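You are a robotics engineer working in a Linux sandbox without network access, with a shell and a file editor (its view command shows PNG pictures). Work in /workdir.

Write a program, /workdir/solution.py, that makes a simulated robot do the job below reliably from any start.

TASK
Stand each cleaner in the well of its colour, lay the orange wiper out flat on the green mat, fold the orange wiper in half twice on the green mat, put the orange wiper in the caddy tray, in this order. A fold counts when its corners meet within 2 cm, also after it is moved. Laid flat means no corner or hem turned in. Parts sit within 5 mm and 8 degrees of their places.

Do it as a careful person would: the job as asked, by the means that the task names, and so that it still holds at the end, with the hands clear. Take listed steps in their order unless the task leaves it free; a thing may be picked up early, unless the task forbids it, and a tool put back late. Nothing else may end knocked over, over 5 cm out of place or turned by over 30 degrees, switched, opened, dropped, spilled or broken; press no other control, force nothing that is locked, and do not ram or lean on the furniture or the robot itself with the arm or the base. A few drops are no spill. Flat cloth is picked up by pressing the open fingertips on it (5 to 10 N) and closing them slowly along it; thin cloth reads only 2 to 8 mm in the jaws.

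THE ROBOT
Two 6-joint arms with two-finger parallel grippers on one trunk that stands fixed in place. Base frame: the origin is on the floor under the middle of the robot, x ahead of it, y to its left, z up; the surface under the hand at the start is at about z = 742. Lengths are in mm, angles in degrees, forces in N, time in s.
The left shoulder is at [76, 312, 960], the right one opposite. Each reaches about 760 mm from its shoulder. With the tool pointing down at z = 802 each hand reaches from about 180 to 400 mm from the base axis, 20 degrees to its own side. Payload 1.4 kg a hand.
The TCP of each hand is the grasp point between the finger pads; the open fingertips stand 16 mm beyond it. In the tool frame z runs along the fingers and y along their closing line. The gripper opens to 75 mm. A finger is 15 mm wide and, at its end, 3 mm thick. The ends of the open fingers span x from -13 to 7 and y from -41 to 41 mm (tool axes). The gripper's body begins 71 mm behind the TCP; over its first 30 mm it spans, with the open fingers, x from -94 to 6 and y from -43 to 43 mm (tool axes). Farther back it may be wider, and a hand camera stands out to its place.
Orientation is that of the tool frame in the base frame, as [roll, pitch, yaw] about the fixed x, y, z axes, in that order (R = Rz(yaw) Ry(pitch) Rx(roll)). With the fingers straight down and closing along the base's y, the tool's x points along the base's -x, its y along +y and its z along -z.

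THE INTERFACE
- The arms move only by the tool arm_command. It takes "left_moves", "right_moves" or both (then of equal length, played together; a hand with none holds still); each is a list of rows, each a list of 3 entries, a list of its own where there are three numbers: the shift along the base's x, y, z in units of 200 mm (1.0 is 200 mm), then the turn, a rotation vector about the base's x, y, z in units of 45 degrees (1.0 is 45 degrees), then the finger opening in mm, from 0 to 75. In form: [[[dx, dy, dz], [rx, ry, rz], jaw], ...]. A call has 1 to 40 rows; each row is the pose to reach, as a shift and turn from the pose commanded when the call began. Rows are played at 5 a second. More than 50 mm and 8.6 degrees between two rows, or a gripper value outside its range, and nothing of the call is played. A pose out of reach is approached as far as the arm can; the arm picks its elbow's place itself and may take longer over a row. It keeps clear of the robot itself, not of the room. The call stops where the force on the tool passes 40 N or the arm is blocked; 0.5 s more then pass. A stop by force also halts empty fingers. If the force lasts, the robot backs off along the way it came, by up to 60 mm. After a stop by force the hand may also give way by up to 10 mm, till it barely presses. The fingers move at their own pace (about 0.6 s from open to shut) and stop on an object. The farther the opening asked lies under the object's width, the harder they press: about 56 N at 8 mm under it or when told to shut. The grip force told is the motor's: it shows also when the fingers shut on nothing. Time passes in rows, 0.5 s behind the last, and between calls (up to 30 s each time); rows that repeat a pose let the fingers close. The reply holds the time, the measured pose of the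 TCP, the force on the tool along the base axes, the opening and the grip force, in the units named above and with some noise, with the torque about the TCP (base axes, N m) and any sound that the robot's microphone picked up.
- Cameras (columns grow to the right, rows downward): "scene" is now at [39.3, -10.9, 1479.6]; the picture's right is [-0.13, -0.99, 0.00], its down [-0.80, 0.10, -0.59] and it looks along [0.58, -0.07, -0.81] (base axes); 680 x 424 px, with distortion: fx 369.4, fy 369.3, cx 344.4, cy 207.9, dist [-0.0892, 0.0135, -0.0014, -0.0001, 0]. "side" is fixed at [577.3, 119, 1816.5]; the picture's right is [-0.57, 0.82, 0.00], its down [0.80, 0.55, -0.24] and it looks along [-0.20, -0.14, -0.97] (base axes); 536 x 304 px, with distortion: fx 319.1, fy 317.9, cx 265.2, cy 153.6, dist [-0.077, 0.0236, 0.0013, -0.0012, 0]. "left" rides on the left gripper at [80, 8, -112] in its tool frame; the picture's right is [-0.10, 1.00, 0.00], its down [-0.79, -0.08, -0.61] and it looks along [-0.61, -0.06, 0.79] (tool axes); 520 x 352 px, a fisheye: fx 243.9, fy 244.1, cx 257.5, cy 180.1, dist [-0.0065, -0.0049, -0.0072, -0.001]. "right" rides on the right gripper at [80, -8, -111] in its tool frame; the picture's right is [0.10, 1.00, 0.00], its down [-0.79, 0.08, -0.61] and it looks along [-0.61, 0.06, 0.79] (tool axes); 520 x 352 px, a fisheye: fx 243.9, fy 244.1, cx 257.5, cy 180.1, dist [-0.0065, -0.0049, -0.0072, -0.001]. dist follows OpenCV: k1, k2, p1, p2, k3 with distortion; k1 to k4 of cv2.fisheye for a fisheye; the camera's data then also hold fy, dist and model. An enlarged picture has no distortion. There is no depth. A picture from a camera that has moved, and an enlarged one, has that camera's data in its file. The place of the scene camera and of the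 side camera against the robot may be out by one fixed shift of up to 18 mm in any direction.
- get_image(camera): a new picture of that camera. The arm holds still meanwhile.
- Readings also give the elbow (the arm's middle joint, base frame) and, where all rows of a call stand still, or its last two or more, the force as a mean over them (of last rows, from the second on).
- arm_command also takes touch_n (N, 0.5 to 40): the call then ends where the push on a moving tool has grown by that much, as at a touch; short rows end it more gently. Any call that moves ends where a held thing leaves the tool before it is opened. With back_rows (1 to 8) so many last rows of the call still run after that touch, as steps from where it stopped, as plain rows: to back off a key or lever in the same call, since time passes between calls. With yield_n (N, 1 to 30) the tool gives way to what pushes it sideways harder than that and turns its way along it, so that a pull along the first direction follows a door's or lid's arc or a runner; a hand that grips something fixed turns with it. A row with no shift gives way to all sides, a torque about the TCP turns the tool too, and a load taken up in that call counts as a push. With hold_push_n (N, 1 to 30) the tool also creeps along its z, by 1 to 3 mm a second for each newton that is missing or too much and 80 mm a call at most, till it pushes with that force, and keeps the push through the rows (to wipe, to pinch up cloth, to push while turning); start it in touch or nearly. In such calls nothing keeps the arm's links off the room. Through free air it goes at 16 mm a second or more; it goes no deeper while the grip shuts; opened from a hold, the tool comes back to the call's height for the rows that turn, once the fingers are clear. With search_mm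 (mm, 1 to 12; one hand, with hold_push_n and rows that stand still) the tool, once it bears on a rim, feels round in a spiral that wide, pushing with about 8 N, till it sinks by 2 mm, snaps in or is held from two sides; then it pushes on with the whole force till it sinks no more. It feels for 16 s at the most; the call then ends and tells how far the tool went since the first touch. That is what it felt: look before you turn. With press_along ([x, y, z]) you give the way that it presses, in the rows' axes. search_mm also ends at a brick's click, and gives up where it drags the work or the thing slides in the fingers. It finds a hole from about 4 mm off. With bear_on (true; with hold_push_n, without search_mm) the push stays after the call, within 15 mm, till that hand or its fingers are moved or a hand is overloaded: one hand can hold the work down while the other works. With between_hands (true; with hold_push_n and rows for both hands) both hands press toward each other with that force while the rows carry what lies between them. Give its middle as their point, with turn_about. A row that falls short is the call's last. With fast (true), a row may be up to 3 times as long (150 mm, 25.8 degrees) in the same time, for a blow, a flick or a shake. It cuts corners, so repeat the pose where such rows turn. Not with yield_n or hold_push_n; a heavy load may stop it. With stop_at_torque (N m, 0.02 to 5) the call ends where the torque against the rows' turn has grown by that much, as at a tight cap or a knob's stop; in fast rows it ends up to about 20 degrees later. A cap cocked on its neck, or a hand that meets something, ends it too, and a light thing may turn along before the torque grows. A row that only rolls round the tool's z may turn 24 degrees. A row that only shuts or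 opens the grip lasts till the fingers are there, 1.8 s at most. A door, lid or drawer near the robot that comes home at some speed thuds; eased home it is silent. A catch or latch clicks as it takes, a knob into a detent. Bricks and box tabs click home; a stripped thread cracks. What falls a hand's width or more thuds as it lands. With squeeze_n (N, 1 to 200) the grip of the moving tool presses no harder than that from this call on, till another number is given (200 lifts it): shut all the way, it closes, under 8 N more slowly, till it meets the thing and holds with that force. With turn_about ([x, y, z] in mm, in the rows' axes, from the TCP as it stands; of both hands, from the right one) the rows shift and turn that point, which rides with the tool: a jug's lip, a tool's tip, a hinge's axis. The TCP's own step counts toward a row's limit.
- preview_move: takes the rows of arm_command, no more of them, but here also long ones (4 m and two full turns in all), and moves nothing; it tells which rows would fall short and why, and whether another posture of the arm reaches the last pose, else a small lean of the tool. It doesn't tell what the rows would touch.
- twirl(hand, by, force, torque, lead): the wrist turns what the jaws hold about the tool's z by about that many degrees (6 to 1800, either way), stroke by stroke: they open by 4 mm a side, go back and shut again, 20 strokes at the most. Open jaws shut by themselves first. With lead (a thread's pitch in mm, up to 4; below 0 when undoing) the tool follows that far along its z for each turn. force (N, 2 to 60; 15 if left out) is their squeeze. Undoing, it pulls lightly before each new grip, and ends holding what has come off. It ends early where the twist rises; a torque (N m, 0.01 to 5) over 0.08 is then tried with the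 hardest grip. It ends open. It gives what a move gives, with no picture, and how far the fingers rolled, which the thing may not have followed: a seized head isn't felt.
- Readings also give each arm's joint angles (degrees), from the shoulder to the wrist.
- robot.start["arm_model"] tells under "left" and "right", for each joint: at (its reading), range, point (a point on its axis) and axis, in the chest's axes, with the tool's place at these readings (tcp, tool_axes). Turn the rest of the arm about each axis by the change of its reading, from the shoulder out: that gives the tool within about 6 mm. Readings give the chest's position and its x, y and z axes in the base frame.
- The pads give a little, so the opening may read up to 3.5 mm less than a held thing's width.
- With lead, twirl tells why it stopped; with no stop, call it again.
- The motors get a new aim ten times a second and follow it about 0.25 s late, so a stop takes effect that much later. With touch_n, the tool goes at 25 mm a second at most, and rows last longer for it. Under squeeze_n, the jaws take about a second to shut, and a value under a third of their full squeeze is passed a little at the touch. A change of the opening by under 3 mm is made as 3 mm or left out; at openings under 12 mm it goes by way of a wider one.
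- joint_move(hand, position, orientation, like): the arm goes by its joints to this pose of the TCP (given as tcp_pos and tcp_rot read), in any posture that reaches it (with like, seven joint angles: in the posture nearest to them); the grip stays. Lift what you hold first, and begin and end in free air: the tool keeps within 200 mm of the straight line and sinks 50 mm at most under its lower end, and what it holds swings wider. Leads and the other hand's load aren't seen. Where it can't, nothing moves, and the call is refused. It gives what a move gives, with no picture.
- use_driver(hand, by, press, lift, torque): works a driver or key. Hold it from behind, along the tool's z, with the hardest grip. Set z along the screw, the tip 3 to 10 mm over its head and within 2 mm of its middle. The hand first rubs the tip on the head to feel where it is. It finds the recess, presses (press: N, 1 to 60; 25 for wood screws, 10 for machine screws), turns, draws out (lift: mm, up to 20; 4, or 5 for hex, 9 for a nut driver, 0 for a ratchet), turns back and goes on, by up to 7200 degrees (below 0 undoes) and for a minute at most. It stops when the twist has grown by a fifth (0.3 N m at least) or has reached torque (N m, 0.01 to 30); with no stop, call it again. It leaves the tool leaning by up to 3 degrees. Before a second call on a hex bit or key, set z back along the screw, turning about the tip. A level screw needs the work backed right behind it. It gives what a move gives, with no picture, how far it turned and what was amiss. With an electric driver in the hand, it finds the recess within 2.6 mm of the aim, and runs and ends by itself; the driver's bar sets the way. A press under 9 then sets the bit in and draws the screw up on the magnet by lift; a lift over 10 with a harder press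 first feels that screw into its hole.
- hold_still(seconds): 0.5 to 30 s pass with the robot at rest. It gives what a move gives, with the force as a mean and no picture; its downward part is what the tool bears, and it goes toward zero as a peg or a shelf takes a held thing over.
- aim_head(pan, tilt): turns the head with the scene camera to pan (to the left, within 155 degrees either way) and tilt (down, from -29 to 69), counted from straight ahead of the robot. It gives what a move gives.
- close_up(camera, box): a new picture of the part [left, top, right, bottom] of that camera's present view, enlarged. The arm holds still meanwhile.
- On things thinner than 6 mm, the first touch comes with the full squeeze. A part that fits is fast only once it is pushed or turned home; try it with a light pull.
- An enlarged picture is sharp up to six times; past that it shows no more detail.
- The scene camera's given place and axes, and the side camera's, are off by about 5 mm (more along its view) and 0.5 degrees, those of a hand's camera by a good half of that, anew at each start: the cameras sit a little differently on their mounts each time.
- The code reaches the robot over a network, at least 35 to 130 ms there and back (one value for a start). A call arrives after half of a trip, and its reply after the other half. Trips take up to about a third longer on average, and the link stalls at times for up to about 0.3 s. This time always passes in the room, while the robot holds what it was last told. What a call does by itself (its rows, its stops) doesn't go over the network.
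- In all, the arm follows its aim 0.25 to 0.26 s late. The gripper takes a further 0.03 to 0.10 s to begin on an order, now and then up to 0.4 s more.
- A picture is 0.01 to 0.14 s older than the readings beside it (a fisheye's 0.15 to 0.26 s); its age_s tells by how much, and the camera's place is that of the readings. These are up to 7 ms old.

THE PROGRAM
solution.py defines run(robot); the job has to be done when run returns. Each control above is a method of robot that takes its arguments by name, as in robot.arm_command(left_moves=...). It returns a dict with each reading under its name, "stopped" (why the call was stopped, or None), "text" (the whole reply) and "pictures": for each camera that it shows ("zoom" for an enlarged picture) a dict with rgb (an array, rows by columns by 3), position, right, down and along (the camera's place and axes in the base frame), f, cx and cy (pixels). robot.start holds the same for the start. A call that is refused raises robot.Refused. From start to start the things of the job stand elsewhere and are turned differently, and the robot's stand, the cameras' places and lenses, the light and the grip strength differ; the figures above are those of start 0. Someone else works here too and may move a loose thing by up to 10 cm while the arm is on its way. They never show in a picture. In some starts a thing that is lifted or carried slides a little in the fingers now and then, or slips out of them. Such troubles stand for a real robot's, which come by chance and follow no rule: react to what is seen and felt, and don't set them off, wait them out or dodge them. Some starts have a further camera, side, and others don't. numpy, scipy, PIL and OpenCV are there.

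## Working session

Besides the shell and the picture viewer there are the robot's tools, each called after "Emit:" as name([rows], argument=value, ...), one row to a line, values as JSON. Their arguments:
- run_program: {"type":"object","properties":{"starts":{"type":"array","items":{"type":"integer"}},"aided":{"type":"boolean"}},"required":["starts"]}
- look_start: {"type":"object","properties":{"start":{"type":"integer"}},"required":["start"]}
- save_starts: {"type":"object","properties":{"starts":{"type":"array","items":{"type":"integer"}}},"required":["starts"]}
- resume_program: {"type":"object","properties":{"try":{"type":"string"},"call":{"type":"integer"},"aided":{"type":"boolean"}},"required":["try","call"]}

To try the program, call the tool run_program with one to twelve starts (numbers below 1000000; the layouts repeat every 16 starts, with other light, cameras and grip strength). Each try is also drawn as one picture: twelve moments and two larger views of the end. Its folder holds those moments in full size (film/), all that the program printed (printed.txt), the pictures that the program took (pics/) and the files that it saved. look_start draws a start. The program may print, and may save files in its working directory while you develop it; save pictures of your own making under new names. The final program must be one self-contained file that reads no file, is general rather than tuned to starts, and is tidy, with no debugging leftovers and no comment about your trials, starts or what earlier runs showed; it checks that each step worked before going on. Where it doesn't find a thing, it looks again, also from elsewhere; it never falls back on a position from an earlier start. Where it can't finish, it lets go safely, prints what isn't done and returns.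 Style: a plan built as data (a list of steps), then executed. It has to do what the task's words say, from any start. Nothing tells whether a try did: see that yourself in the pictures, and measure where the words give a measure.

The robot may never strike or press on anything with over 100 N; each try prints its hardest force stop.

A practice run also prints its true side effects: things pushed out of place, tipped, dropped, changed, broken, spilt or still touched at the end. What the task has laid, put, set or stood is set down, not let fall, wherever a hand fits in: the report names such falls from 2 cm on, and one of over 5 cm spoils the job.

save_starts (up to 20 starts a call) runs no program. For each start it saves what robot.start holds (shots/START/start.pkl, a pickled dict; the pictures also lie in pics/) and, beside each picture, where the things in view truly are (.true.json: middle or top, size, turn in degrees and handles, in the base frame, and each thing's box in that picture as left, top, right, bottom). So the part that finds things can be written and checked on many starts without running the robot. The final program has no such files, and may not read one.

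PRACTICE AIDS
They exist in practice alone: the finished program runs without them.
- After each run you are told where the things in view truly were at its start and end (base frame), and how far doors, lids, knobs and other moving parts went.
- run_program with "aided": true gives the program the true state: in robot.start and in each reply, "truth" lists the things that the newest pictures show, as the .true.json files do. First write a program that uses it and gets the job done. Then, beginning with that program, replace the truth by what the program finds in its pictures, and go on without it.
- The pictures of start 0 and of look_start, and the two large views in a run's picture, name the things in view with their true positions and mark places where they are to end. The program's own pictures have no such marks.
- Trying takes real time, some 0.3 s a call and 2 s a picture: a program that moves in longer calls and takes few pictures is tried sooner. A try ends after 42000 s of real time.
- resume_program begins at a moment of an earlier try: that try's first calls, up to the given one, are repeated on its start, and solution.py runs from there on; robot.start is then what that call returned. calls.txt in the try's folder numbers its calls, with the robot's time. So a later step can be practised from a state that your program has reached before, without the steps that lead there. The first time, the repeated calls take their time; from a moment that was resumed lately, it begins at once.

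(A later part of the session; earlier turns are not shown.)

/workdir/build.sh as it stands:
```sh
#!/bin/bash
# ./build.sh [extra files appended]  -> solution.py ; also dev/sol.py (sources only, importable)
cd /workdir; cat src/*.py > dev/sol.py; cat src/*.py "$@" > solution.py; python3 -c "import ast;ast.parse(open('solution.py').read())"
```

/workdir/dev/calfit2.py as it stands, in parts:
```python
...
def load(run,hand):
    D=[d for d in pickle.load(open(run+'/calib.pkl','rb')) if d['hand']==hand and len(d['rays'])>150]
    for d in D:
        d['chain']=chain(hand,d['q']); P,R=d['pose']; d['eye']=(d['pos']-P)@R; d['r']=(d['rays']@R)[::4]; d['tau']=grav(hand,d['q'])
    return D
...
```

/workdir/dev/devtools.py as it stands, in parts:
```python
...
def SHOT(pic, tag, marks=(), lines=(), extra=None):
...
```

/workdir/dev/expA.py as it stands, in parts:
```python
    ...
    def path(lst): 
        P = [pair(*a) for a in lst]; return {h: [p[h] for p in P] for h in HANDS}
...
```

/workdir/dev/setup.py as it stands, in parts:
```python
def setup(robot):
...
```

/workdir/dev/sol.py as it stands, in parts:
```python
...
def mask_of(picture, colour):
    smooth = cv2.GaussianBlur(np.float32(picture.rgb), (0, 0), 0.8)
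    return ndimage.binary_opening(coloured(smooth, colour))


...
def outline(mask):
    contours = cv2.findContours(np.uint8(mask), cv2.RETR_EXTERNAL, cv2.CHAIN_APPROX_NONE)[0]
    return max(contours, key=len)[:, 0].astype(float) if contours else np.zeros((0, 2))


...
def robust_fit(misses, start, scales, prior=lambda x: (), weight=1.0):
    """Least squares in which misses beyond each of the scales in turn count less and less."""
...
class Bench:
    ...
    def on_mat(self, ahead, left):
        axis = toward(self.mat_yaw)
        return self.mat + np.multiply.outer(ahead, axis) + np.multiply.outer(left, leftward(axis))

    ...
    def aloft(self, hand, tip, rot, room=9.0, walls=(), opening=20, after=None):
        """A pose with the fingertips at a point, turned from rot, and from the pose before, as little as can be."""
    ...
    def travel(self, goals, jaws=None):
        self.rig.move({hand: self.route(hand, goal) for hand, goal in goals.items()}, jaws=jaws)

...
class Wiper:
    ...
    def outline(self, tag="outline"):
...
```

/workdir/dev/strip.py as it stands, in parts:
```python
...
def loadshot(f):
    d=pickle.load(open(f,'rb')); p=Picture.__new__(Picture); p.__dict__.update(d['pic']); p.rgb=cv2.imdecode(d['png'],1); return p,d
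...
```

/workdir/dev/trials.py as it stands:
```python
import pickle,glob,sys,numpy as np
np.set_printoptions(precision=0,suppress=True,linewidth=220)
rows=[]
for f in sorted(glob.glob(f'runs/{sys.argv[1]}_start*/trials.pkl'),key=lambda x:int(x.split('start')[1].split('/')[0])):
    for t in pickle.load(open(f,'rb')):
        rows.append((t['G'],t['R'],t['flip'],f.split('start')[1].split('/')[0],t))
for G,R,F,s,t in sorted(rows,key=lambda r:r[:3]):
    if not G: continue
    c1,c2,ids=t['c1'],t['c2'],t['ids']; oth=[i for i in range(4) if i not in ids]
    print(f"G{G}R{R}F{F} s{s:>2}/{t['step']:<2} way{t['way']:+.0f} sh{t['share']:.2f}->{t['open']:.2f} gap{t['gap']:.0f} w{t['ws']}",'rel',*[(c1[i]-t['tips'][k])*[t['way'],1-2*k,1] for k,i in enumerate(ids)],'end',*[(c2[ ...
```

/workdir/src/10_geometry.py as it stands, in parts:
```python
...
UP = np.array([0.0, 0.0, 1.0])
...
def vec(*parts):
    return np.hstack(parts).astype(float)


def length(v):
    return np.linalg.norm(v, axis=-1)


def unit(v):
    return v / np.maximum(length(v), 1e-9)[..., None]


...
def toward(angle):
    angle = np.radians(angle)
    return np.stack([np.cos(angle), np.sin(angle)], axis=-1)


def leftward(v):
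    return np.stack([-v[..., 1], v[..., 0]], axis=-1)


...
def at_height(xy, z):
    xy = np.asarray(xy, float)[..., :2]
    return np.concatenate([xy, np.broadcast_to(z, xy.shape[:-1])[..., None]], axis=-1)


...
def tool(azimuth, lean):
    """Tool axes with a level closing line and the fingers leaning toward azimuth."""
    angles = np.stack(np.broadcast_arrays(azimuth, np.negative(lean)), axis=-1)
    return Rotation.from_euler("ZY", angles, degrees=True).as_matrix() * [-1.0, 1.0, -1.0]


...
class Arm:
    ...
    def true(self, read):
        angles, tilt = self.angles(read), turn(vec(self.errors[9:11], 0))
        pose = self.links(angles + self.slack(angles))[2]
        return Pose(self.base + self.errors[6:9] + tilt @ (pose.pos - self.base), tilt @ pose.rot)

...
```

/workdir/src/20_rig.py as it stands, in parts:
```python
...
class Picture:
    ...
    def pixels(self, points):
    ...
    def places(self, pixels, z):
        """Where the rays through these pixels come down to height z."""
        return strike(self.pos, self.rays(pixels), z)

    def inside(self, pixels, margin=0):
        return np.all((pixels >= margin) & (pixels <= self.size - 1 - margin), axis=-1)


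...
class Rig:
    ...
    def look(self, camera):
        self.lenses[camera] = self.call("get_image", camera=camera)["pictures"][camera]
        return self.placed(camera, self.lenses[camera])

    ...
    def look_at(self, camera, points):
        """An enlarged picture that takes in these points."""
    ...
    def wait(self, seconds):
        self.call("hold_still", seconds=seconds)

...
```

View /workdir/v/m.png

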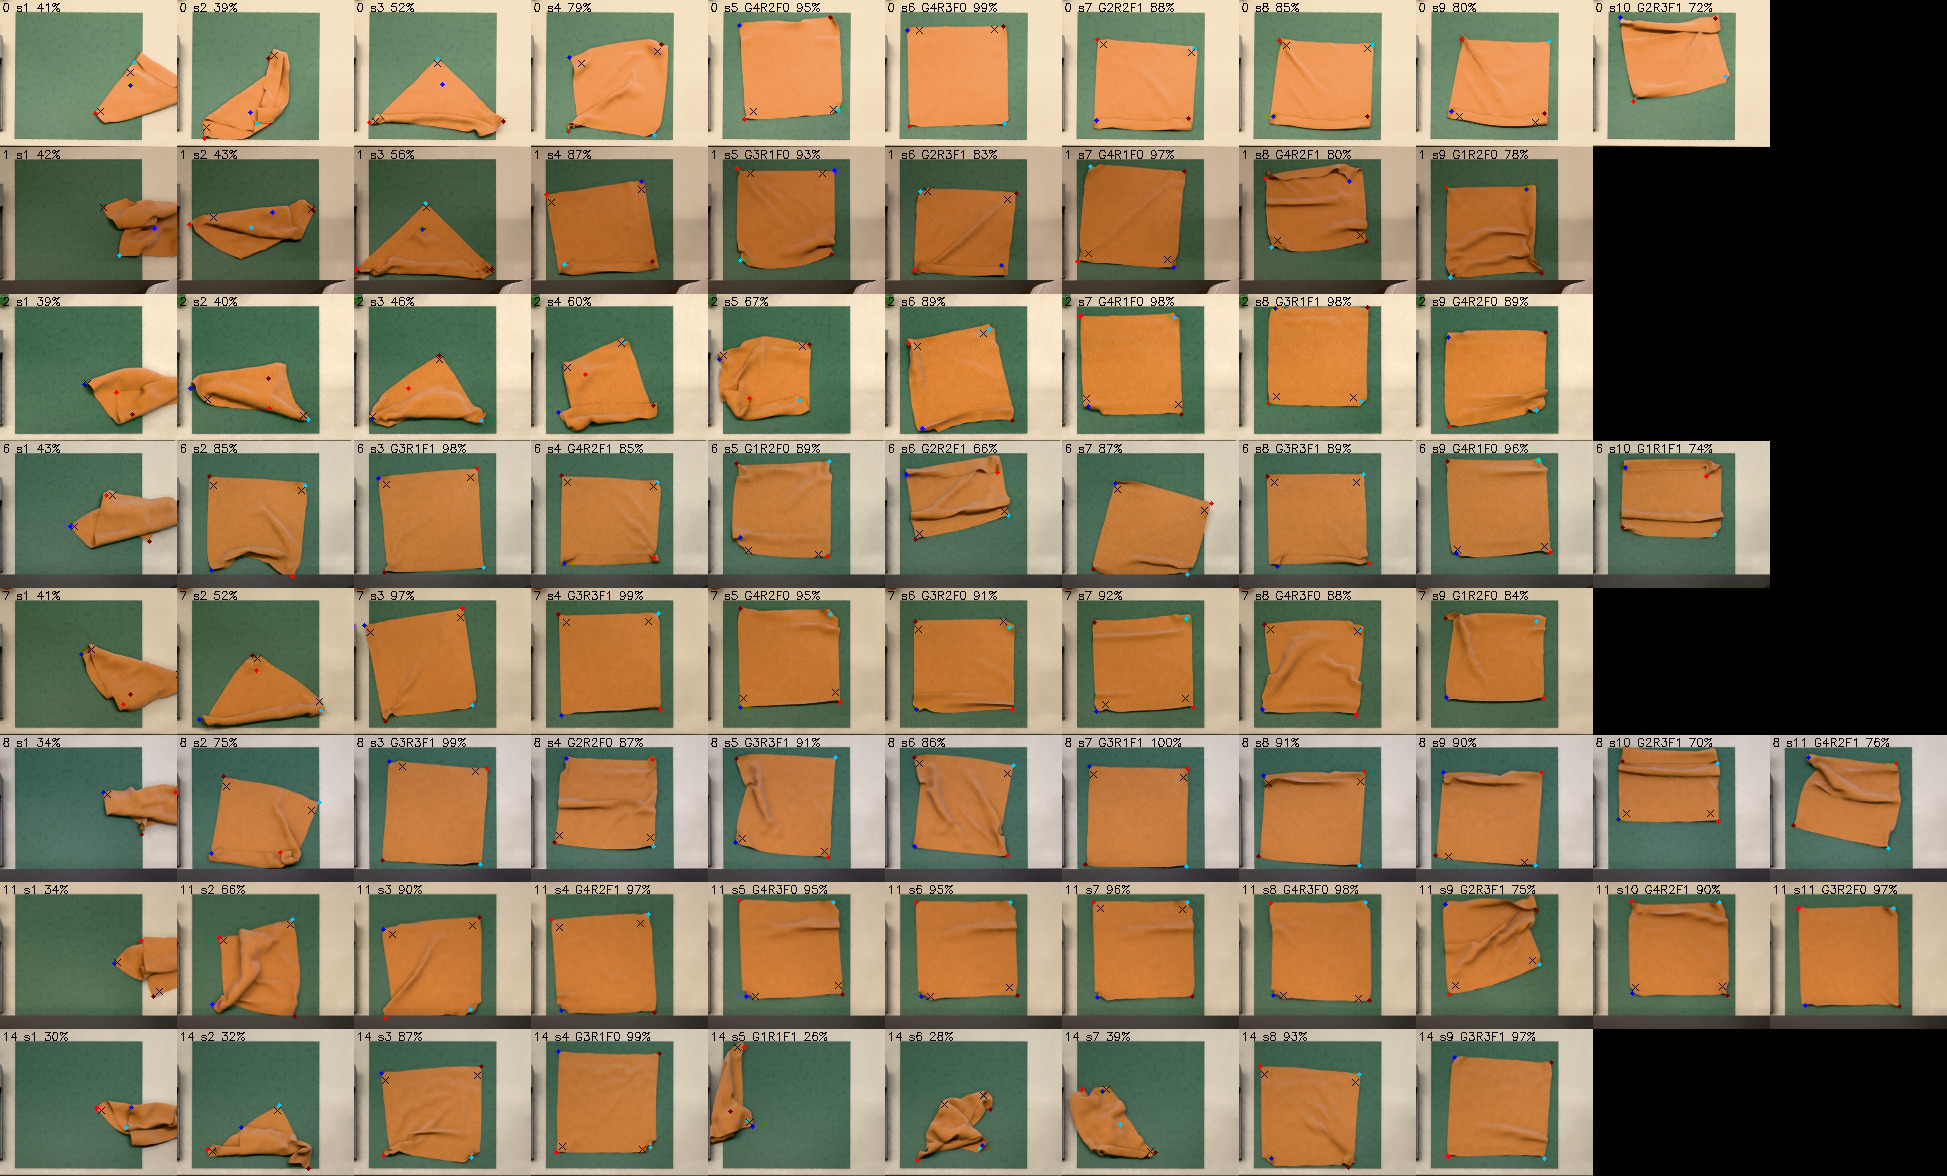

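```bash
cd /workdir; ls runs/013_start8/my | grep jpg | tr '\n' ' '; python - <<'E'
import glob
from PIL import Image
import numpy as np
sel=[(8,'s7'),(7,'s4'),(0,'s6'),(14,'s4'),(6,'s3'),(2,'s7'),(8,'s3'),(2,'s8'),(11,'s11')]
import sys; sys.path.insert(0,'dev')
from strip import *
ims=[]
for s,t in sel:
    f=glob.glob(f'runs/013_start{s}/my/*_{t} *.pkl')[0]
    p,d=loadshot(f); b=d['extra']['border']; px=p.pixels(at_height(b,745.)); c=(px.min(0)+px.max(0))/2; h=np.ptp(px,axis=0).max()/2+25
    print(p.rgb.shape,h)
    im=Image.fromarray(p.rgb).crop((c[0]-h,c[1]-h*.8,c[0]+h,c[1]+h*.8)).resize((560,448),Image.LANCZOS); ims.append(np.array(im))
Image.fromarray(np.vstack([np.hstack(ims[i:i+3]) for i in (0,3,6)])).save('v/a.png')
E
```

```text
001_s0.jpg 002_s1.jpg 003_hang.jpg 004_s2.jpg 005_hang.jpg 006_s3 G3R3F1.jpg 007_hang.jpg 008_s4 G2R2F0.jpg 009_hang.jpg 010_s5 G3R3F1.jpg 011_s6.jpg 012_hang.jpg 013_s7 G3R1F1.jpg 014_s8.jpg 015_s9.jpg 016_hang.jpg 017_s10 G2R3F1.jpg 018_hang.jpg 019_s11 G4R2F1.jpg (423, 680, 3) 149.98552375811104
(423, 680, 3) 168.41794848158537
(423, 680, 3) 167.99999096009077
(423, 680, 3) 149.49754999326362
(423, 680, 3) 149.7697910123009
(423, 680, 3) 171.79737346121843
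(423, 680, 3) 147.24686271796526
(423, 680, 3) 163.47839848430763
(423, 680, 3) 140.3033277373105
```

View /workdir/v/a.png

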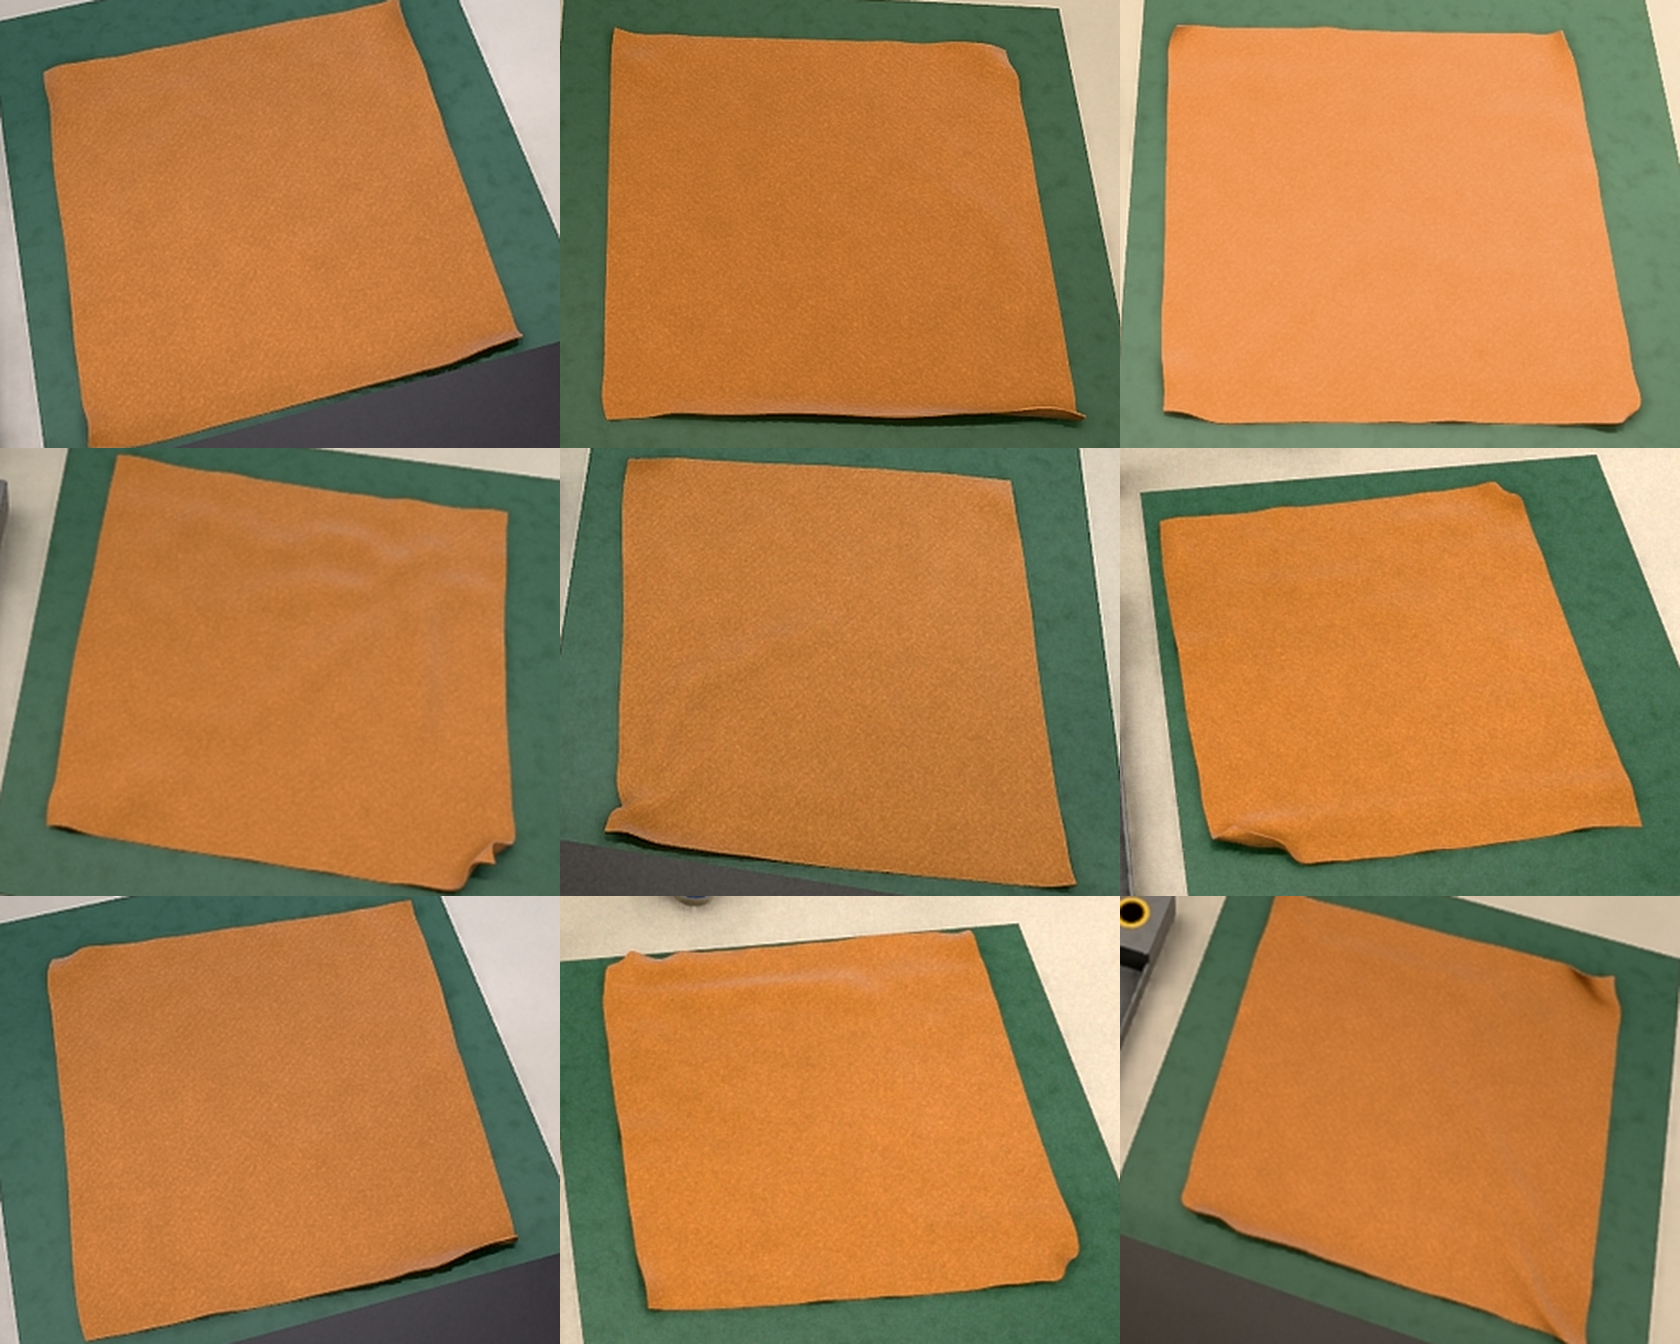

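```bash
cd /workdir
python - <<'E'
from PIL import Image
import numpy as np, json
ims=[]
for s in (0,1,3,8,11,14):
    im=Image.open(f'shots/{s}/pics/000_scene.png'); t=json.load(open(f'shots/{s}/pics/000_scene.true.json'))
    t=t if isinstance(t,list) else t.get('things',t)
    if s==0: print([x for x in t if 'can' in x['name'] or 'bottle' in x['name'] or 'tray' in x['name'] or 'pen' in x['name']])
    b=np.array([x['box'] for x in t if any(k in x['name'] for k in ('can','bottle','tube','pen'))]); c=(b[:,:2].min(0)+b[:,2:].max(0))/2+[0,30]
    ims.append(np.array(im.crop((c[0]-110,c[1]-85,c[0]+110,c[1]+85)).resize((660,510),Image.LANCZOS)))
Image.fromarray(np.vstack([np.hstack(ims[i:i+3]) for i in (0,3)])).save('v/a.png')
E
```

```text
[{'name': 'contact cleaner can', 'centre': [615.0, 213.0, 802.0], 'size': [44.0, 44.0, 125.0], 'yaw': 18.0, 'tilt': 0, 'foot_top_z': [740.0, 865.0], 'box': [201, 168, 234, 213]}, {'name': 'alcohol bottle', 'centre': [652.0, 84.0, 790.0], 'size': [38.0, 38.0, 100.0], 'yaw': 108.0, 'tilt': 0, 'foot_top_z': [740.0, 840.0], 'box': [264, 161, 285, 197]}, {'name': 'grease pen', 'centre': [538.0, 192.0, 795.0], 'size': [20.0, 20.0, 110.0], 'yaw': -80.0, 'tilt': 0, 'foot_top_z': [740.0, 850.0], 'box': [216, 201, 235, 235]}, {'name': 'caddy tray', 'top': [344.0, 180.0, 744.0], 'size': [192.0, 192.0], 'yaw': 90.0}]
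```

View /workdir/v/a.png

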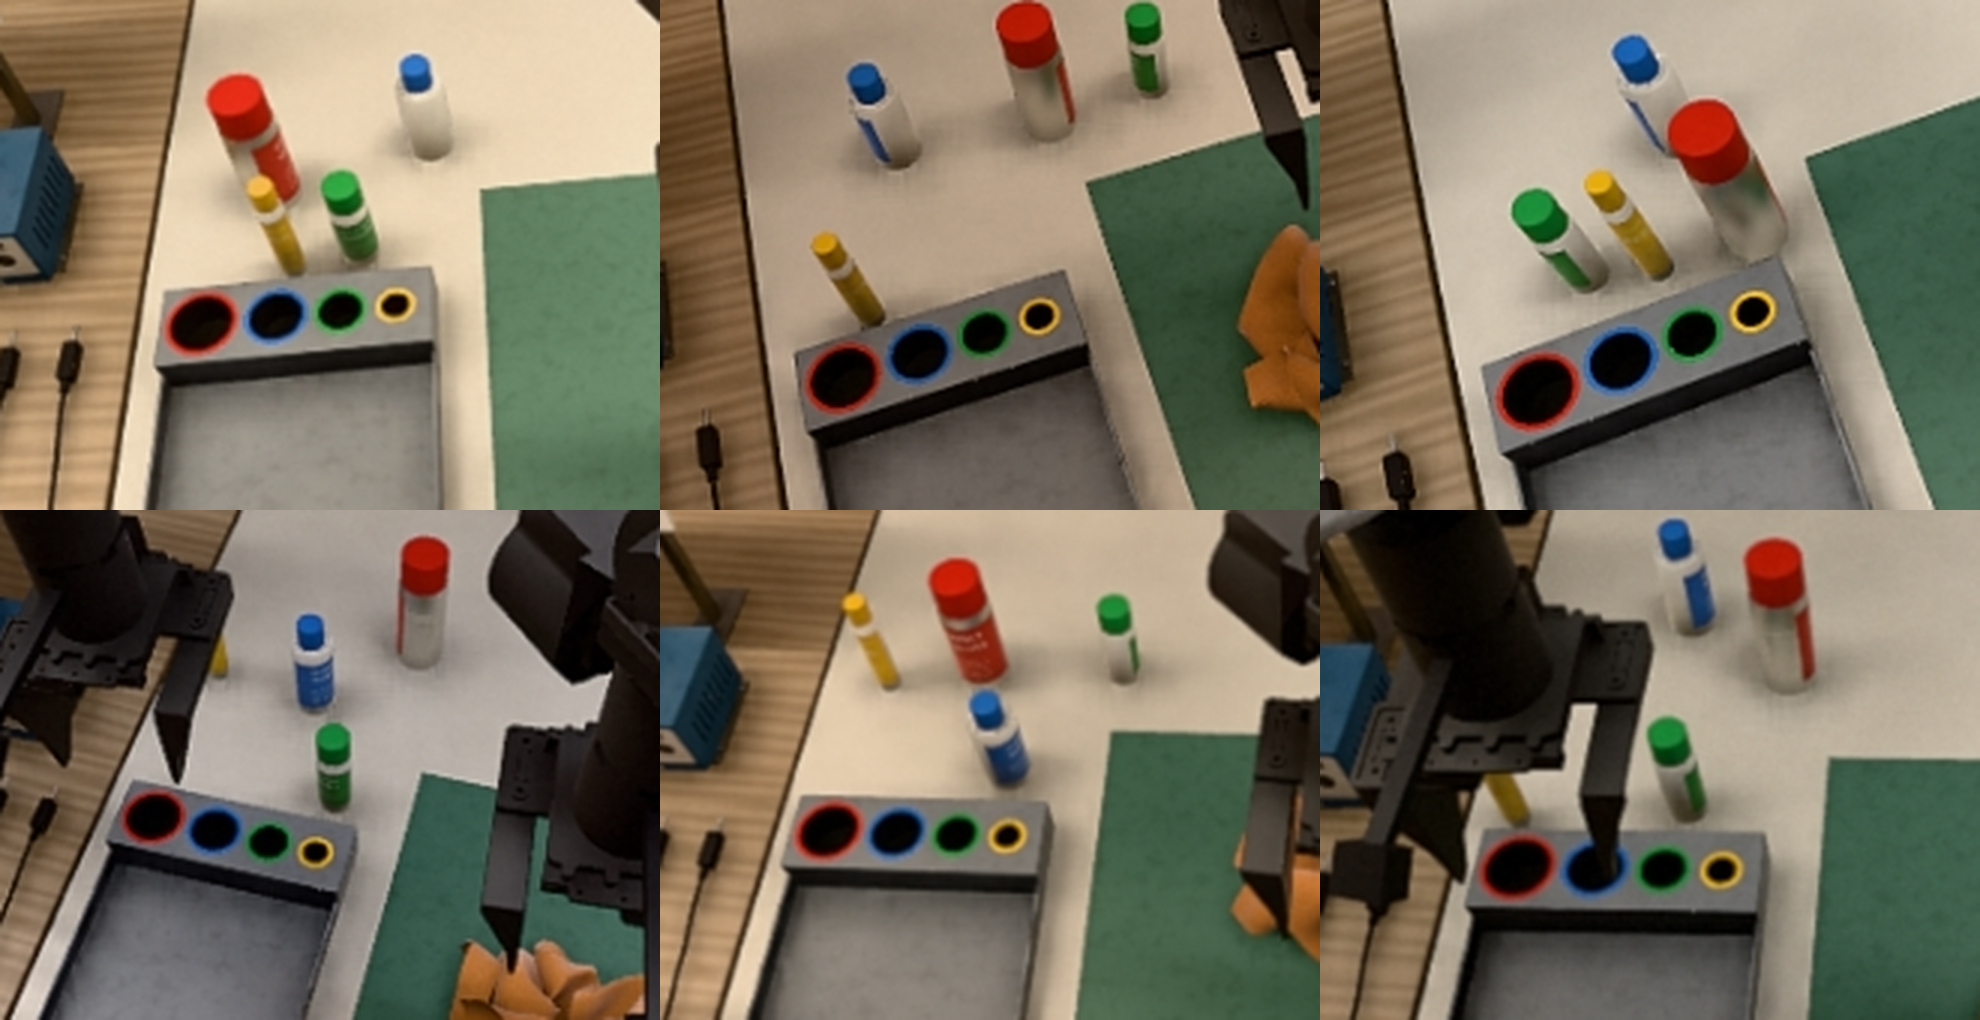

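```bash
cd /workdir; cat > dev/expH.py <<'E'

def run2(robot):
    rig, bench, w = setup(robot)
    names = ('contact cleaner can', 'alcohol bottle', 'swab tube', 'grease pen')
    SHOT(rig.look('scene'), 'scene', extra=dict(mat=bench.mat, yaw=bench.mat_yaw))
    SHOT(rig.look_at('scene', at_height(bench.on_mat(vec(-180, -180, 110, 110), vec(210, 440, 210, 440)), 760.)), 'caddy', extra=dict(mat=bench.mat, yaw=bench.mat_yaw))
    SHOT(rig.look_at('scene', at_height(bench.on_mat(vec(30, 30, 100, 100), vec(220, 430, 220, 430)), 778.)), 'wells', extra=dict(mat=bench.mat, yaw=bench.mat_yaw))
    for n in names:
        if n in bench.things:
            p = bench.things[n]; SHOT(rig.look_at('scene', [vec(p.centre, 735), vec(p.centre, p.top + 30)]), n.split()[-1], extra=dict(mat=bench.mat, yaw=bench.mat_yaw))
    well = bench.on_mat(65, 325)
    for az, lean, back, z in ((-30, 0, 20, 900), (-20, 30, 60, 900), (-10, 55, 90, 900)):
        bench.travel({'left': bench.aloft('left', at_height(well - back * toward(az), z), tool(az, lean))}); rig.wait(.5)
        SHOT(rig.look('left'), f'hand{lean}', extra=dict(mat=bench.mat, yaw=bench.mat_yaw))
    for n in names:
        if n in bench.things:
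            p = bench.things[n]; SHOT(rig.look_at('left', [vec(p.centre, 735), vec(p.centre, p.top + 10)]), 'h' + n.split()[-1], extra=dict(mat=bench.mat, yaw=bench.mat_yaw))
E
./build.sh dev/devtools.py dev/setup.py dev/expH.py
```

```text
(no output)
```

Emit:
run_program(starts=[0,1,3,11], aided=true)

```text
start 0: the program ran to its end; ended at 52 s after 50 calls; force stops 0; side effects: none; picture: runs/014_start0/film.png
truly, at the start (base frame, mm): contact cleaner can middle [615.0, 213.0, 802.0], turned 18.0 degrees; alcohol bottle middle [652.0, 84.0, 790.0], turned 108.0 degrees; swab tube middle [548.0, 140.0, 785.0], turned -62.0 degrees; grease pen middle [538.0, 192.0, 795.0], turned -80.0 degrees; orange wiper middle [439.0, -210.0, 762.0], its own corners [[526.0, -153.0, 743.0], [497.0, -240.0, 743.0], [386.0, -220.0, 743.0], [422.0, -128.0, 752.0]], 26% lying open; green mat top [410.0, -145.0, 742.0], turned 90.0 degrees; caddy tray top [344.0, 180.0, 744.0], turned 90.0 degrees; blue lead middle [344.0, 483.0, 743.0]; black lead middle [344.0, 381.0, 743.0]; brown lead middle [344.0, 585.0, 743.0]; blue plug middle [472.0, 459.0, 746.0], turned -90.0 degrees; blue plug middle [472.0, 507.0, 746.0], turned -90.0 degrees; black plug middle [472.0, 405.0, 746.0], turned -90.0 degrees; brown plug middle [472.0, 561.0, 746.0], turned -90.0 degrees; black plug middle [472.0, 357.0, 746.0], turned -90.0 degrees; brown plug middle [472.0, 609.0, 746.0], turned -90.0 degrees
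truly, at the end (base frame, mm): contact cleaner can middle [615.0, 213.0, 802.0], turned 18.0 degrees; alcohol bottle middle [652.0, 84.0, 790.0], turned 108.0 degrees; swab tube middle [548.0, 140.0, 785.0], turned -62.0 degrees; grease pen middle [538.0, 192.0, 795.0], turned -80.0 degrees; orange wiper middle [439.0, -210.0, 762.0], its own corners [[526.0, -153.0, 743.0], [497.0, -240.0, 743.0], [386.0, -220.0, 743.0], [422.0, -128.0, 752.0]], 26% lying open; green mat top [410.0, -145.0, 742.0], turned 90.0 degrees; caddy tray top [344.0, 180.0, 744.0], turned 90.0 degrees; cleaning caddy middle [375.0, 180.0, 759.0], turned -90.0 degrees; black plug middle [472.0, 357.0, 746.0], turned -90.0 degrees; black lead middle [344.0, 381.0, 743.0]; blue work t-shirt middle [424.0, -666.0, 786.0], its own corners (two of the hem, then the upper outer ends) [[523.0, -709.0, 742.0], [490.0, -690.0, 741.0], [521.0, -626.0, 770.0], [520.0, -640.0, 744.0]], the middle of its top edge [365.0, -645.0, 819.0], 12% lying open; black plug middle [472.0, 405.0, 746.0], turned -90.0 degrees; blue plug middle [472.0, 459.0, 746.0], turned -90.0 degrees; blue lead middle [344.0, 483.0, 743.0]; blue plug middle [472.0, 507.0, 746.0], turned -90.0 degrees; brown plug middle [472.0, 561.0, 746.0], turned -90.0 degrees

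start 1: the program ran to its end; ended at 51 s after 50 calls; force stops 0; side effects: none; picture: runs/014_start1/film.png
truly, at the start (base frame, mm): contact cleaner can middle [619.0, -45.0, 802.0], turned 47.0 degrees; alcohol bottle middle [634.0, 82.0, 790.0], turned 151.0 degrees; swab tube middle [627.0, -135.0, 785.0], turned 178.0 degrees; grease pen middle [486.0, 128.0, 795.0], turned -60.0 degrees; orange wiper middle [339.0, -208.0, 759.0], its own corners [[448.0, -200.0, 746.0], [380.0, -253.0, 743.0], [254.0, -195.0, 745.0], [343.0, -118.0, 757.0]], 27% lying open; green mat top [360.0, -245.0, 742.0], turned 90.0 degrees; caddy tray top [294.0, 80.0, 744.0], turned 90.0 degrees; blue lead middle [294.0, 383.0, 743.0]; brown lead middle [294.0, 485.0, 743.0]; blue plug middle [422.0, 407.0, 746.0], turned -90.0 degrees; brown plug middle [422.0, 461.0, 746.0], turned -90.0 degrees; black lead middle [294.0, 281.0, 743.0]; blue plug middle [422.0, 359.0, 746.0], turned -90.0 degrees; brown plug middle [422.0, 509.0, 746.0], turned -90.0 degrees; black plug middle [422.0, 305.0, 746.0], turned -90.0 degrees; black plug middle [422.0, 257.0, 746.0], turned -90.0 degrees
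truly, at the end (base frame, mm): contact cleaner can middle [619.0, -45.0, 802.0], turned 47.0 degrees; alcohol bottle middle [634.0, 82.0, 790.0], turned 151.0 degrees; swab tube middle [627.0, -135.0, 785.0], turned 178.0 degrees; grease pen middle [486.0, 128.0, 795.0], turned -60.0 degrees; orange wiper middle [339.0, -208.0, 759.0], its own corners [[448.0, -200.0, 746.0], [380.0, -253.0, 743.0], [254.0, -195.0, 745.0], [343.0, -118.0, 757.0]], 27% lying open; green mat top [360.0, -245.0, 742.0], turned 90.0 degrees; caddy tray top [294.0, 80.0, 744.0], turned 90.0 degrees; cleaning caddy middle [325.0, 80.0, 759.0], turned -90.0 degrees; black plug middle [422.0, 257.0, 746.0], turned -90.0 degrees; black lead middle [294.0, 281.0, 743.0]; black plug middle [422.0, 305.0, 746.0], turned -90.0 degrees; blue plug middle [422.0, 359.0, 746.0], turned -90.0 degrees; blue lead middle [294.0, 383.0, 743.0]; blue work t-shirt middle [374.0, -766.0, 786.0], its own corners (two of the hem, then the upper outer ends) [[472.0, -809.0, 742.0], [440.0, -790.0, 741.0], [470.0, -726.0, 770.0], [470.0, -741.0, 744.0]], the middle of its top edge [315.0, -745.0, 819.0], 12% lying open; blue plug middle [422.0, 407.0, 746.0], turned -90.0 degrees; brown plug middle [422.0, 461.0, 746.0], turned -90.0 degrees

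start 3: the program ran to its end; ended at 51 s after 50 calls; force stops 0; side effects: none; picture: runs/014_start3/film.png
truly, at the start (base frame, mm): contact cleaner can middle [503.0, 42.0, 802.0], turned 78.0 degrees; alcohol bottle middle [603.0, 73.0, 790.0], turned 135.0 degrees; swab tube middle [517.0, 159.0, 785.0], turned -176.0 degrees; grease pen middle [502.0, 112.0, 795.0], turned -76.0 degrees; orange wiper middle [415.0, -214.0, 759.0], its own corners [[509.0, -150.0, 743.0], [477.0, -241.0, 743.0], [357.0, -245.0, 743.0], [383.0, -133.0, 766.0]], 29% lying open; green mat top [360.0, -195.0, 742.0], turned 90.0 degrees; caddy tray top [294.0, 130.0, 744.0], turned 90.0 degrees; blue lead middle [294.0, 433.0, 743.0]; brown lead middle [294.0, 535.0, 743.0]; black lead middle [294.0, 331.0, 743.0]; blue plug middle [422.0, 457.0, 746.0], turned -90.0 degrees; blue plug middle [422.0, 409.0, 746.0], turned -90.0 degrees; brown plug middle [422.0, 511.0, 746.0], turned -90.0 degrees; black plug middle [422.0, 355.0, 746.0], turned -90.0 degrees; brown plug middle [422.0, 559.0, 746.0], turned -90.0 degrees; black plug middle [422.0, 307.0, 746.0], turned -90.0 degrees
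truly, at the end (base frame, mm): contact cleaner can middle [503.0, 42.0, 802.0], turned 78.0 degrees; alcohol bottle middle [603.0, 73.0, 790.0], turned 135.0 degrees; swab tube middle [517.0, 159.0, 785.0], turned -176.0 degrees; grease pen middle [502.0, 112.0, 795.0], turned -76.0 degrees; orange wiper middle [415.0, -214.0, 759.0], its own corners [[509.0, -150.0, 743.0], [477.0, -241.0, 743.0], [357.0, -245.0, 743.0], [383.0, -133.0, 766.0]], 29% lying open; green mat top [360.0, -195.0, 742.0], turned 90.0 degrees; caddy tray top [294.0, 130.0, 744.0], turned 90.0 degrees; cleaning caddy middle [325.0, 130.0, 759.0], turned -90.0 degrees; black plug middle [422.0, 307.0, 746.0], turned -90.0 degrees; black lead middle [294.0, 331.0, 743.0]; black plug middle [422.0, 355.0, 746.0], turned -90.0 degrees; blue work t-shirt middle [374.0, -716.0, 786.0], its own corners (two of the hem, then the upper outer ends) [[472.0, -759.0, 742.0], [440.0, -740.0, 741.0], [470.0, -676.0, 770.0], [470.0, -691.0, 744.0]], the middle of its top edge [315.0, -695.0, 819.0], 12% lying open; blue plug middle [422.0, 409.0, 746.0], turned -90.0 degrees; blue lead middle [294.0, 433.0, 743.0]; blue plug middle [422.0, 457.0, 746.0], turned -90.0 degrees; brown plug middle [422.0, 511.0, 746.0], turned -90.0 degrees

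start 11: the program ran to its end; ended at 52 s after 50 calls; force stops 0; side effects: none; picture: runs/014_start11/film.png
truly, at the start (base frame, mm): contact cleaner can middle [611.0, 264.0, 802.0], turned -97.0 degrees; alcohol bottle middle [505.0, 226.0, 790.0], turned -3.0 degrees; swab tube middle [613.0, 140.0, 785.0], turned 56.0 degrees; grease pen middle [596.0, 347.0, 795.0], turned -112.0 degrees; orange wiper middle [417.0, -51.0, 760.0], its own corners [[508.0, -3.0, 756.0], [471.0, -87.0, 743.0], [354.0, -55.0, 743.0], [382.0, 34.0, 744.0]], 23% lying open; green mat top [360.0, -45.0, 742.0], turned 90.0 degrees; caddy tray top [294.0, 280.0, 744.0], turned 90.0 degrees; black lead middle [294.0, 481.0, 743.0]; blue lead middle [294.0, 583.0, 743.0]; brown lead middle [294.0, 685.0, 743.0]; black plug middle [422.0, 505.0, 746.0], turned -90.0 degrees; blue plug middle [422.0, 559.0, 746.0], turned -90.0 degrees; black plug middle [422.0, 457.0, 746.0], turned -90.0 degrees; blue plug middle [422.0, 607.0, 746.0], turned -90.0 degrees; brown plug middle [422.0, 661.0, 746.0], turned -90.0 degrees; cleaning caddy middle [325.0, 280.0, 759.0], turned -90.0 degrees
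truly, at the end (base frame, mm): contact cleaner can middle [611.0, 264.0, 802.0], turned -97.0 degrees; alcohol bottle middle [505.0, 226.0, 790.0], turned -3.0 degrees; swab tube middle [613.0, 140.0, 785.0], turned 56.0 degrees; grease pen middle [596.0, 347.0, 795.0], turned -112.0 degrees; orange wiper middle [417.0, -51.0, 760.0], its own corners [[508.0, -3.0, 756.0], [471.0, -87.0, 743.0], [354.0, -55.0, 743.0], [382.0, 34.0, 744.0]], 23% lying open; green mat top [360.0, -45.0, 742.0], turned 90.0 degrees; caddy tray top [294.0, 280.0, 744.0], turned 90.0 degrees; cleaning caddy middle [325.0, 280.0, 759.0], turned -90.0 degrees; blue work t-shirt middle [374.0, -566.0, 786.0], its own corners (two of the hem, then the upper outer ends) [[472.0, -609.0, 742.0], [440.0, -590.0, 741.0], [470.0, -526.0, 770.0], [470.0, -541.0, 744.0]], the middle of its top edge [315.0, -545.0, 819.0], 12% lying open; black plug middle [422.0, 457.0, 746.0], turned -90.0 degrees; black lead middle [294.0, 481.0, 743.0]; black plug middle [422.0, 505.0, 746.0], turned -90.0 degrees; blue plug middle [422.0, 559.0, 746.0], turned -90.0 degrees; blue lead middle [294.0, 583.0, 743.0]; blue plug middle [422.0, 607.0, 746.0], turned -90.0 degrees; brown plug middle [422.0, 661.0, 746.0], turned -90.0 degrees
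```

```bash
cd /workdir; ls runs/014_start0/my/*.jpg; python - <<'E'
from PIL import Image
import numpy as np, glob
def L(s,t): return Image.open(glob.glob(f'runs/014_start{s}/my/*_{t}.jpg')[0]).resize((520,340))
rows=[[L(0,'caddy'),L(0,'wells'),L(1,'bottle')],[L(11,'hand0'),L(11,'hand30'),L(11,'hand55')],[L(11,'hbottle'),L(1,'hcan'),L(0,'htube')]]
Image.fromarray(np.vstack([np.hstack(r) for r in rows])).save('v/a.png')
E
```

```text
runs/014_start0/my/001_scene.jpg
runs/014_start0/my/002_caddy.jpg
runs/014_start0/my/003_wells.jpg
runs/014_start0/my/004_can.jpg
runs/014_start0/my/005_bottle.jpg
runs/014_start0/my/006_tube.jpg
runs/014_start0/my/007_pen.jpg
runs/014_start0/my/008_hand0.jpg
runs/014_start0/my/009_hand30.jpg
runs/014_start0/my/010_hand55.jpg
runs/014_start0/my/011_hcan.jpg
runs/014_start0/my/012_hbottle.jpg
runs/014_start0/my/013_htube.jpg
runs/014_start0/my/014_hpen.jpg
```

View /workdir/v/a.png

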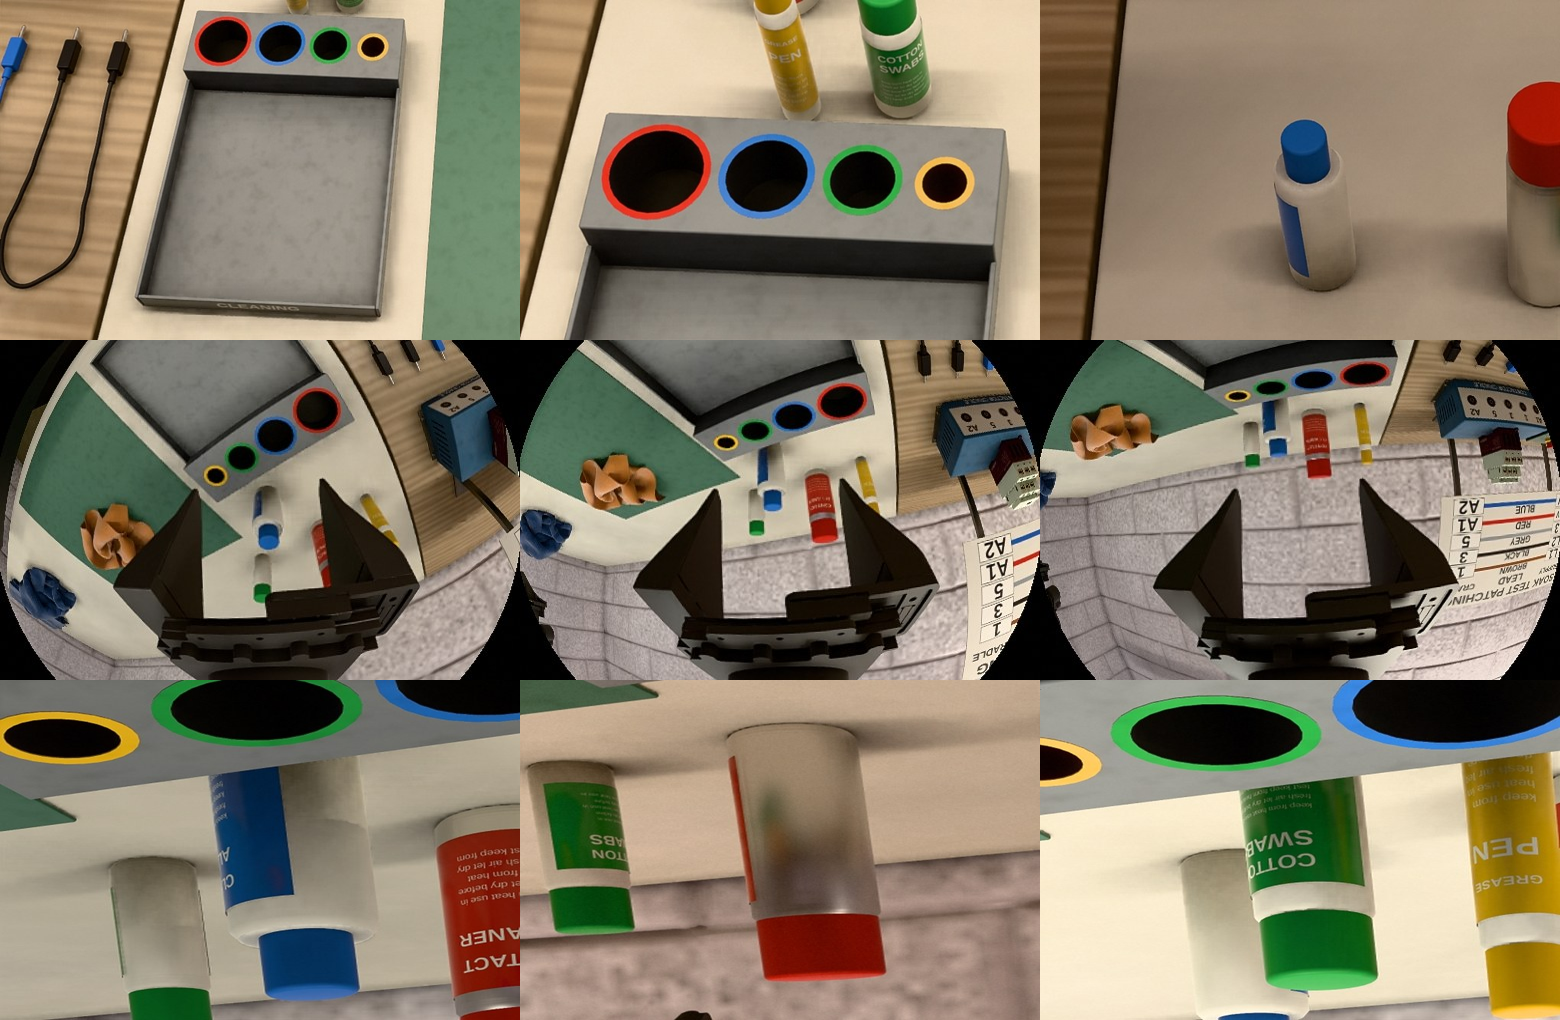

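```bash
cd /workdir; cat > dev/dims.py <<'E'
import sys,glob; sys.path.insert(0,'/workdir/dev')
from strip import *
np.set_printoptions(precision=2,suppress=True,linewidth=200)
def hull_miss(model,q):
    h=model[cv2.convexHull(np.float32(model),returnPoints=False)[:,0]]
    n=-leftward(unit(np.roll(h,-1,0)-h)); return (q@n.T-(h*n).sum(1)).max(1)
def cyl(top,r,h): 
    c=at_height(r*toward(np.arange(0,360,7.5)),0)+top; return np.vstack([c,c-h*UP])
D={'can':('red',22,125,'contact cleaner can'),'bottle':('blue',19,100,'alcohol bottle'),'tube':('green',15,90,'swab tube'),'pen':('yellow',10,110,'grease pen')}
for s in (0,1,3,11):
    p,d=loadshot(glob.glob(f'runs/014_start{s}/my/*_wells.pkl')[0]); mat=d['extra']['mat']; off=mat-d['truth']['green mat']['top'][:2]
    for k,(col,r,H,name) in D.items():
        m=mask_of(p,col); P=p.places(np.argwhere(m)[:,::-1].astype(float),778.)-mat; P=P[(abs(P[:,0]-65)<30)]
        x=robust_fit(lambda x:length(P-x[:2])-x[2],vec(np.median(P,0),r+3),(5,3)); rr=length(P-x[:2])
        print(s,col,'ring',x,np.percentile(rr,[1,99]))
    for k,(col,r,H,name) in D.items():
        for pre in ('','h'):
            p,d=loadshot(glob.glob(f'runs/014_start{s}/my/*_{pre}{k}.pkl')[0]); top=vec(d['truth'][name]['centre'][:2]+off,740+H)
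            lab,n=ndimage.label(mask_of(p,col)); c=p.pixels(top-5*UP).round().astype(int)
            if not p.inside(c) or not lab[c[1],c[0]]: continue
            q=outline(lab==lab[c[1],c[0]]); f=lambda x:hull_miss(p.pixels(cyl(top+vec(x[0],x[1],x[4]),x[2],x[3])),q)+.5
            x=robust_fit(f,vec(0,0,r*.8,20,0),(10,1.5),lambda x:vec(x[4]/.3) if not pre else vec(x[:2]/.2))
            print('    ',s,pre+k,x,np.median(abs(f(x))).round(2))
E
python dev/dims.py
```

```text
0 red ring [ 65.24 387.57  23.97] [21.8  25.96]
0 blue ring [ 64.84 334.14  21.09] [19.08 22.97]
0 green ring [ 64.47 287.67  17.14] [15.23 18.91]
0 yellow ring [ 64.15 248.17  12.43] [ 10.57 189.73]
     0 can [-2.16 -6.77 20.3  29.57  0.  ] 0.25
     0 hcan [-0.04 -0.97 20.52 29.18  1.18] 0.35
     0 bottle [-2.09 -5.43 11.07 21.06  0.  ] 0.29
     0 hbottle [ 0.11  0.31 11.45 20.87  1.09] 0.24
     0 tube [-0.05 -5.16 12.96 22.   -0.  ] 0.41
     0 htube [-0.16 -0.55 13.14 21.53  1.52] 0.35
     0 pen [-1.08 -5.53  8.73 20.97  0.  ] 0.28
     0 hpen [-0.13 -1.06  8.81 21.59  1.58] 0.28
1 red ring [ 60.89 388.3   24.23] [22.18 26.16]
1 blue ring [ 61.03 334.84  21.27] [19.36 23.07]
1 green ring [ 61.12 288.34  17.34] [15.49 19.07]
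1 yellow ring [ 61.21 248.75  12.7 ] [10.55 14.62]
     1 can [-5.64 -1.74 20.44 29.47 -0.  ] 0.24
     1 hcan [ 1.05  2.62 20.73 29.84  0.82] 0.29
     1 bottle [-6.08 -3.64 11.37 20.62 -0.  ] 0.26
     1 hbottle [ 0.22  2.12 11.56 20.75  1.09] 0.28
     1 tube [-4.66 -1.32 12.75 22.59  0.  ] 0.51
     1 htube [ 1.43  2.38 13.15 20.8  -0.63] 0.33
     1 pen [-4.11 -4.97  8.86 20.78  0.  ] 0.23
     1 hpen [ 0.    0.38  8.91 22.06  2.44] 0.28
3 red ring [ 59.71 388.56  24.1 ] [22.11 26.04]
3 blue ring [ 59.93 335.13  21.26] [19.25 23.12]
3 green ring [ 60.17 288.67  17.31] [15.41 19.07]
3 yellow ring [ 60.39 249.18  12.58] [ 10.46 192.91]
     3 can [-5.31 -2.64 20.36 29.56 -0.  ] 0.3
     3 hcan [ 0.99  2.36 20.91 29.87 -2.16] 0.37
     3 bottle [-5.69 -2.57 11.38 20.84  0.  ] 0.27
     3 hbottle [ 0.43  1.76  7.82 22.56 -0.77] 0.65
     3 tube [-5.02 -3.61 13.25 21.51  0.  ] 0.32
     3 htube [ 0.21  5.16 13.82 21.8  -1.72] 0.3
     3 pen [-5.21 -3.74  8.76 20.91 -0.  ] 0.24
     3 hpen [ 0.65  3.32  9.02 22.36 -1.45] 0.28
11 red ring [ 62.06 388.21  24.05] [21.86 26.09]
11 blue ring [ 62.11 334.68  21.11] [19.06 23.01]
11 green ring [ 62.09 288.15  17.15] [15.23 18.93]
11 yellow ring [ 62.1  248.59  12.57] [ 10.35 185.76]
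     11 can [-4.71 -4.59 20.34 29.54 -0.  ] 0.27
     11 hcan [ 0.92  7.02 20.75 30.37  4.67] 0.36
     11 bottle [-3.19 -4.46 11.19 21.23  0.  ] 0.32
     11 hbottle [ 1.62  5.39 11.76 21.8   3.  ] 0.28
     11 tube [-3.84 -3.53 13.09 21.45 -0.  ] 0.29
     11 htube [ 2.47  5.81 13.55 21.36  5.39] 0.34
     11 pen [-4.33 -4.93  8.96 21.31  0.  ] 0.33
     11 hpen [-0.52  7.54  8.98 22.39  3.76] 0.37
```

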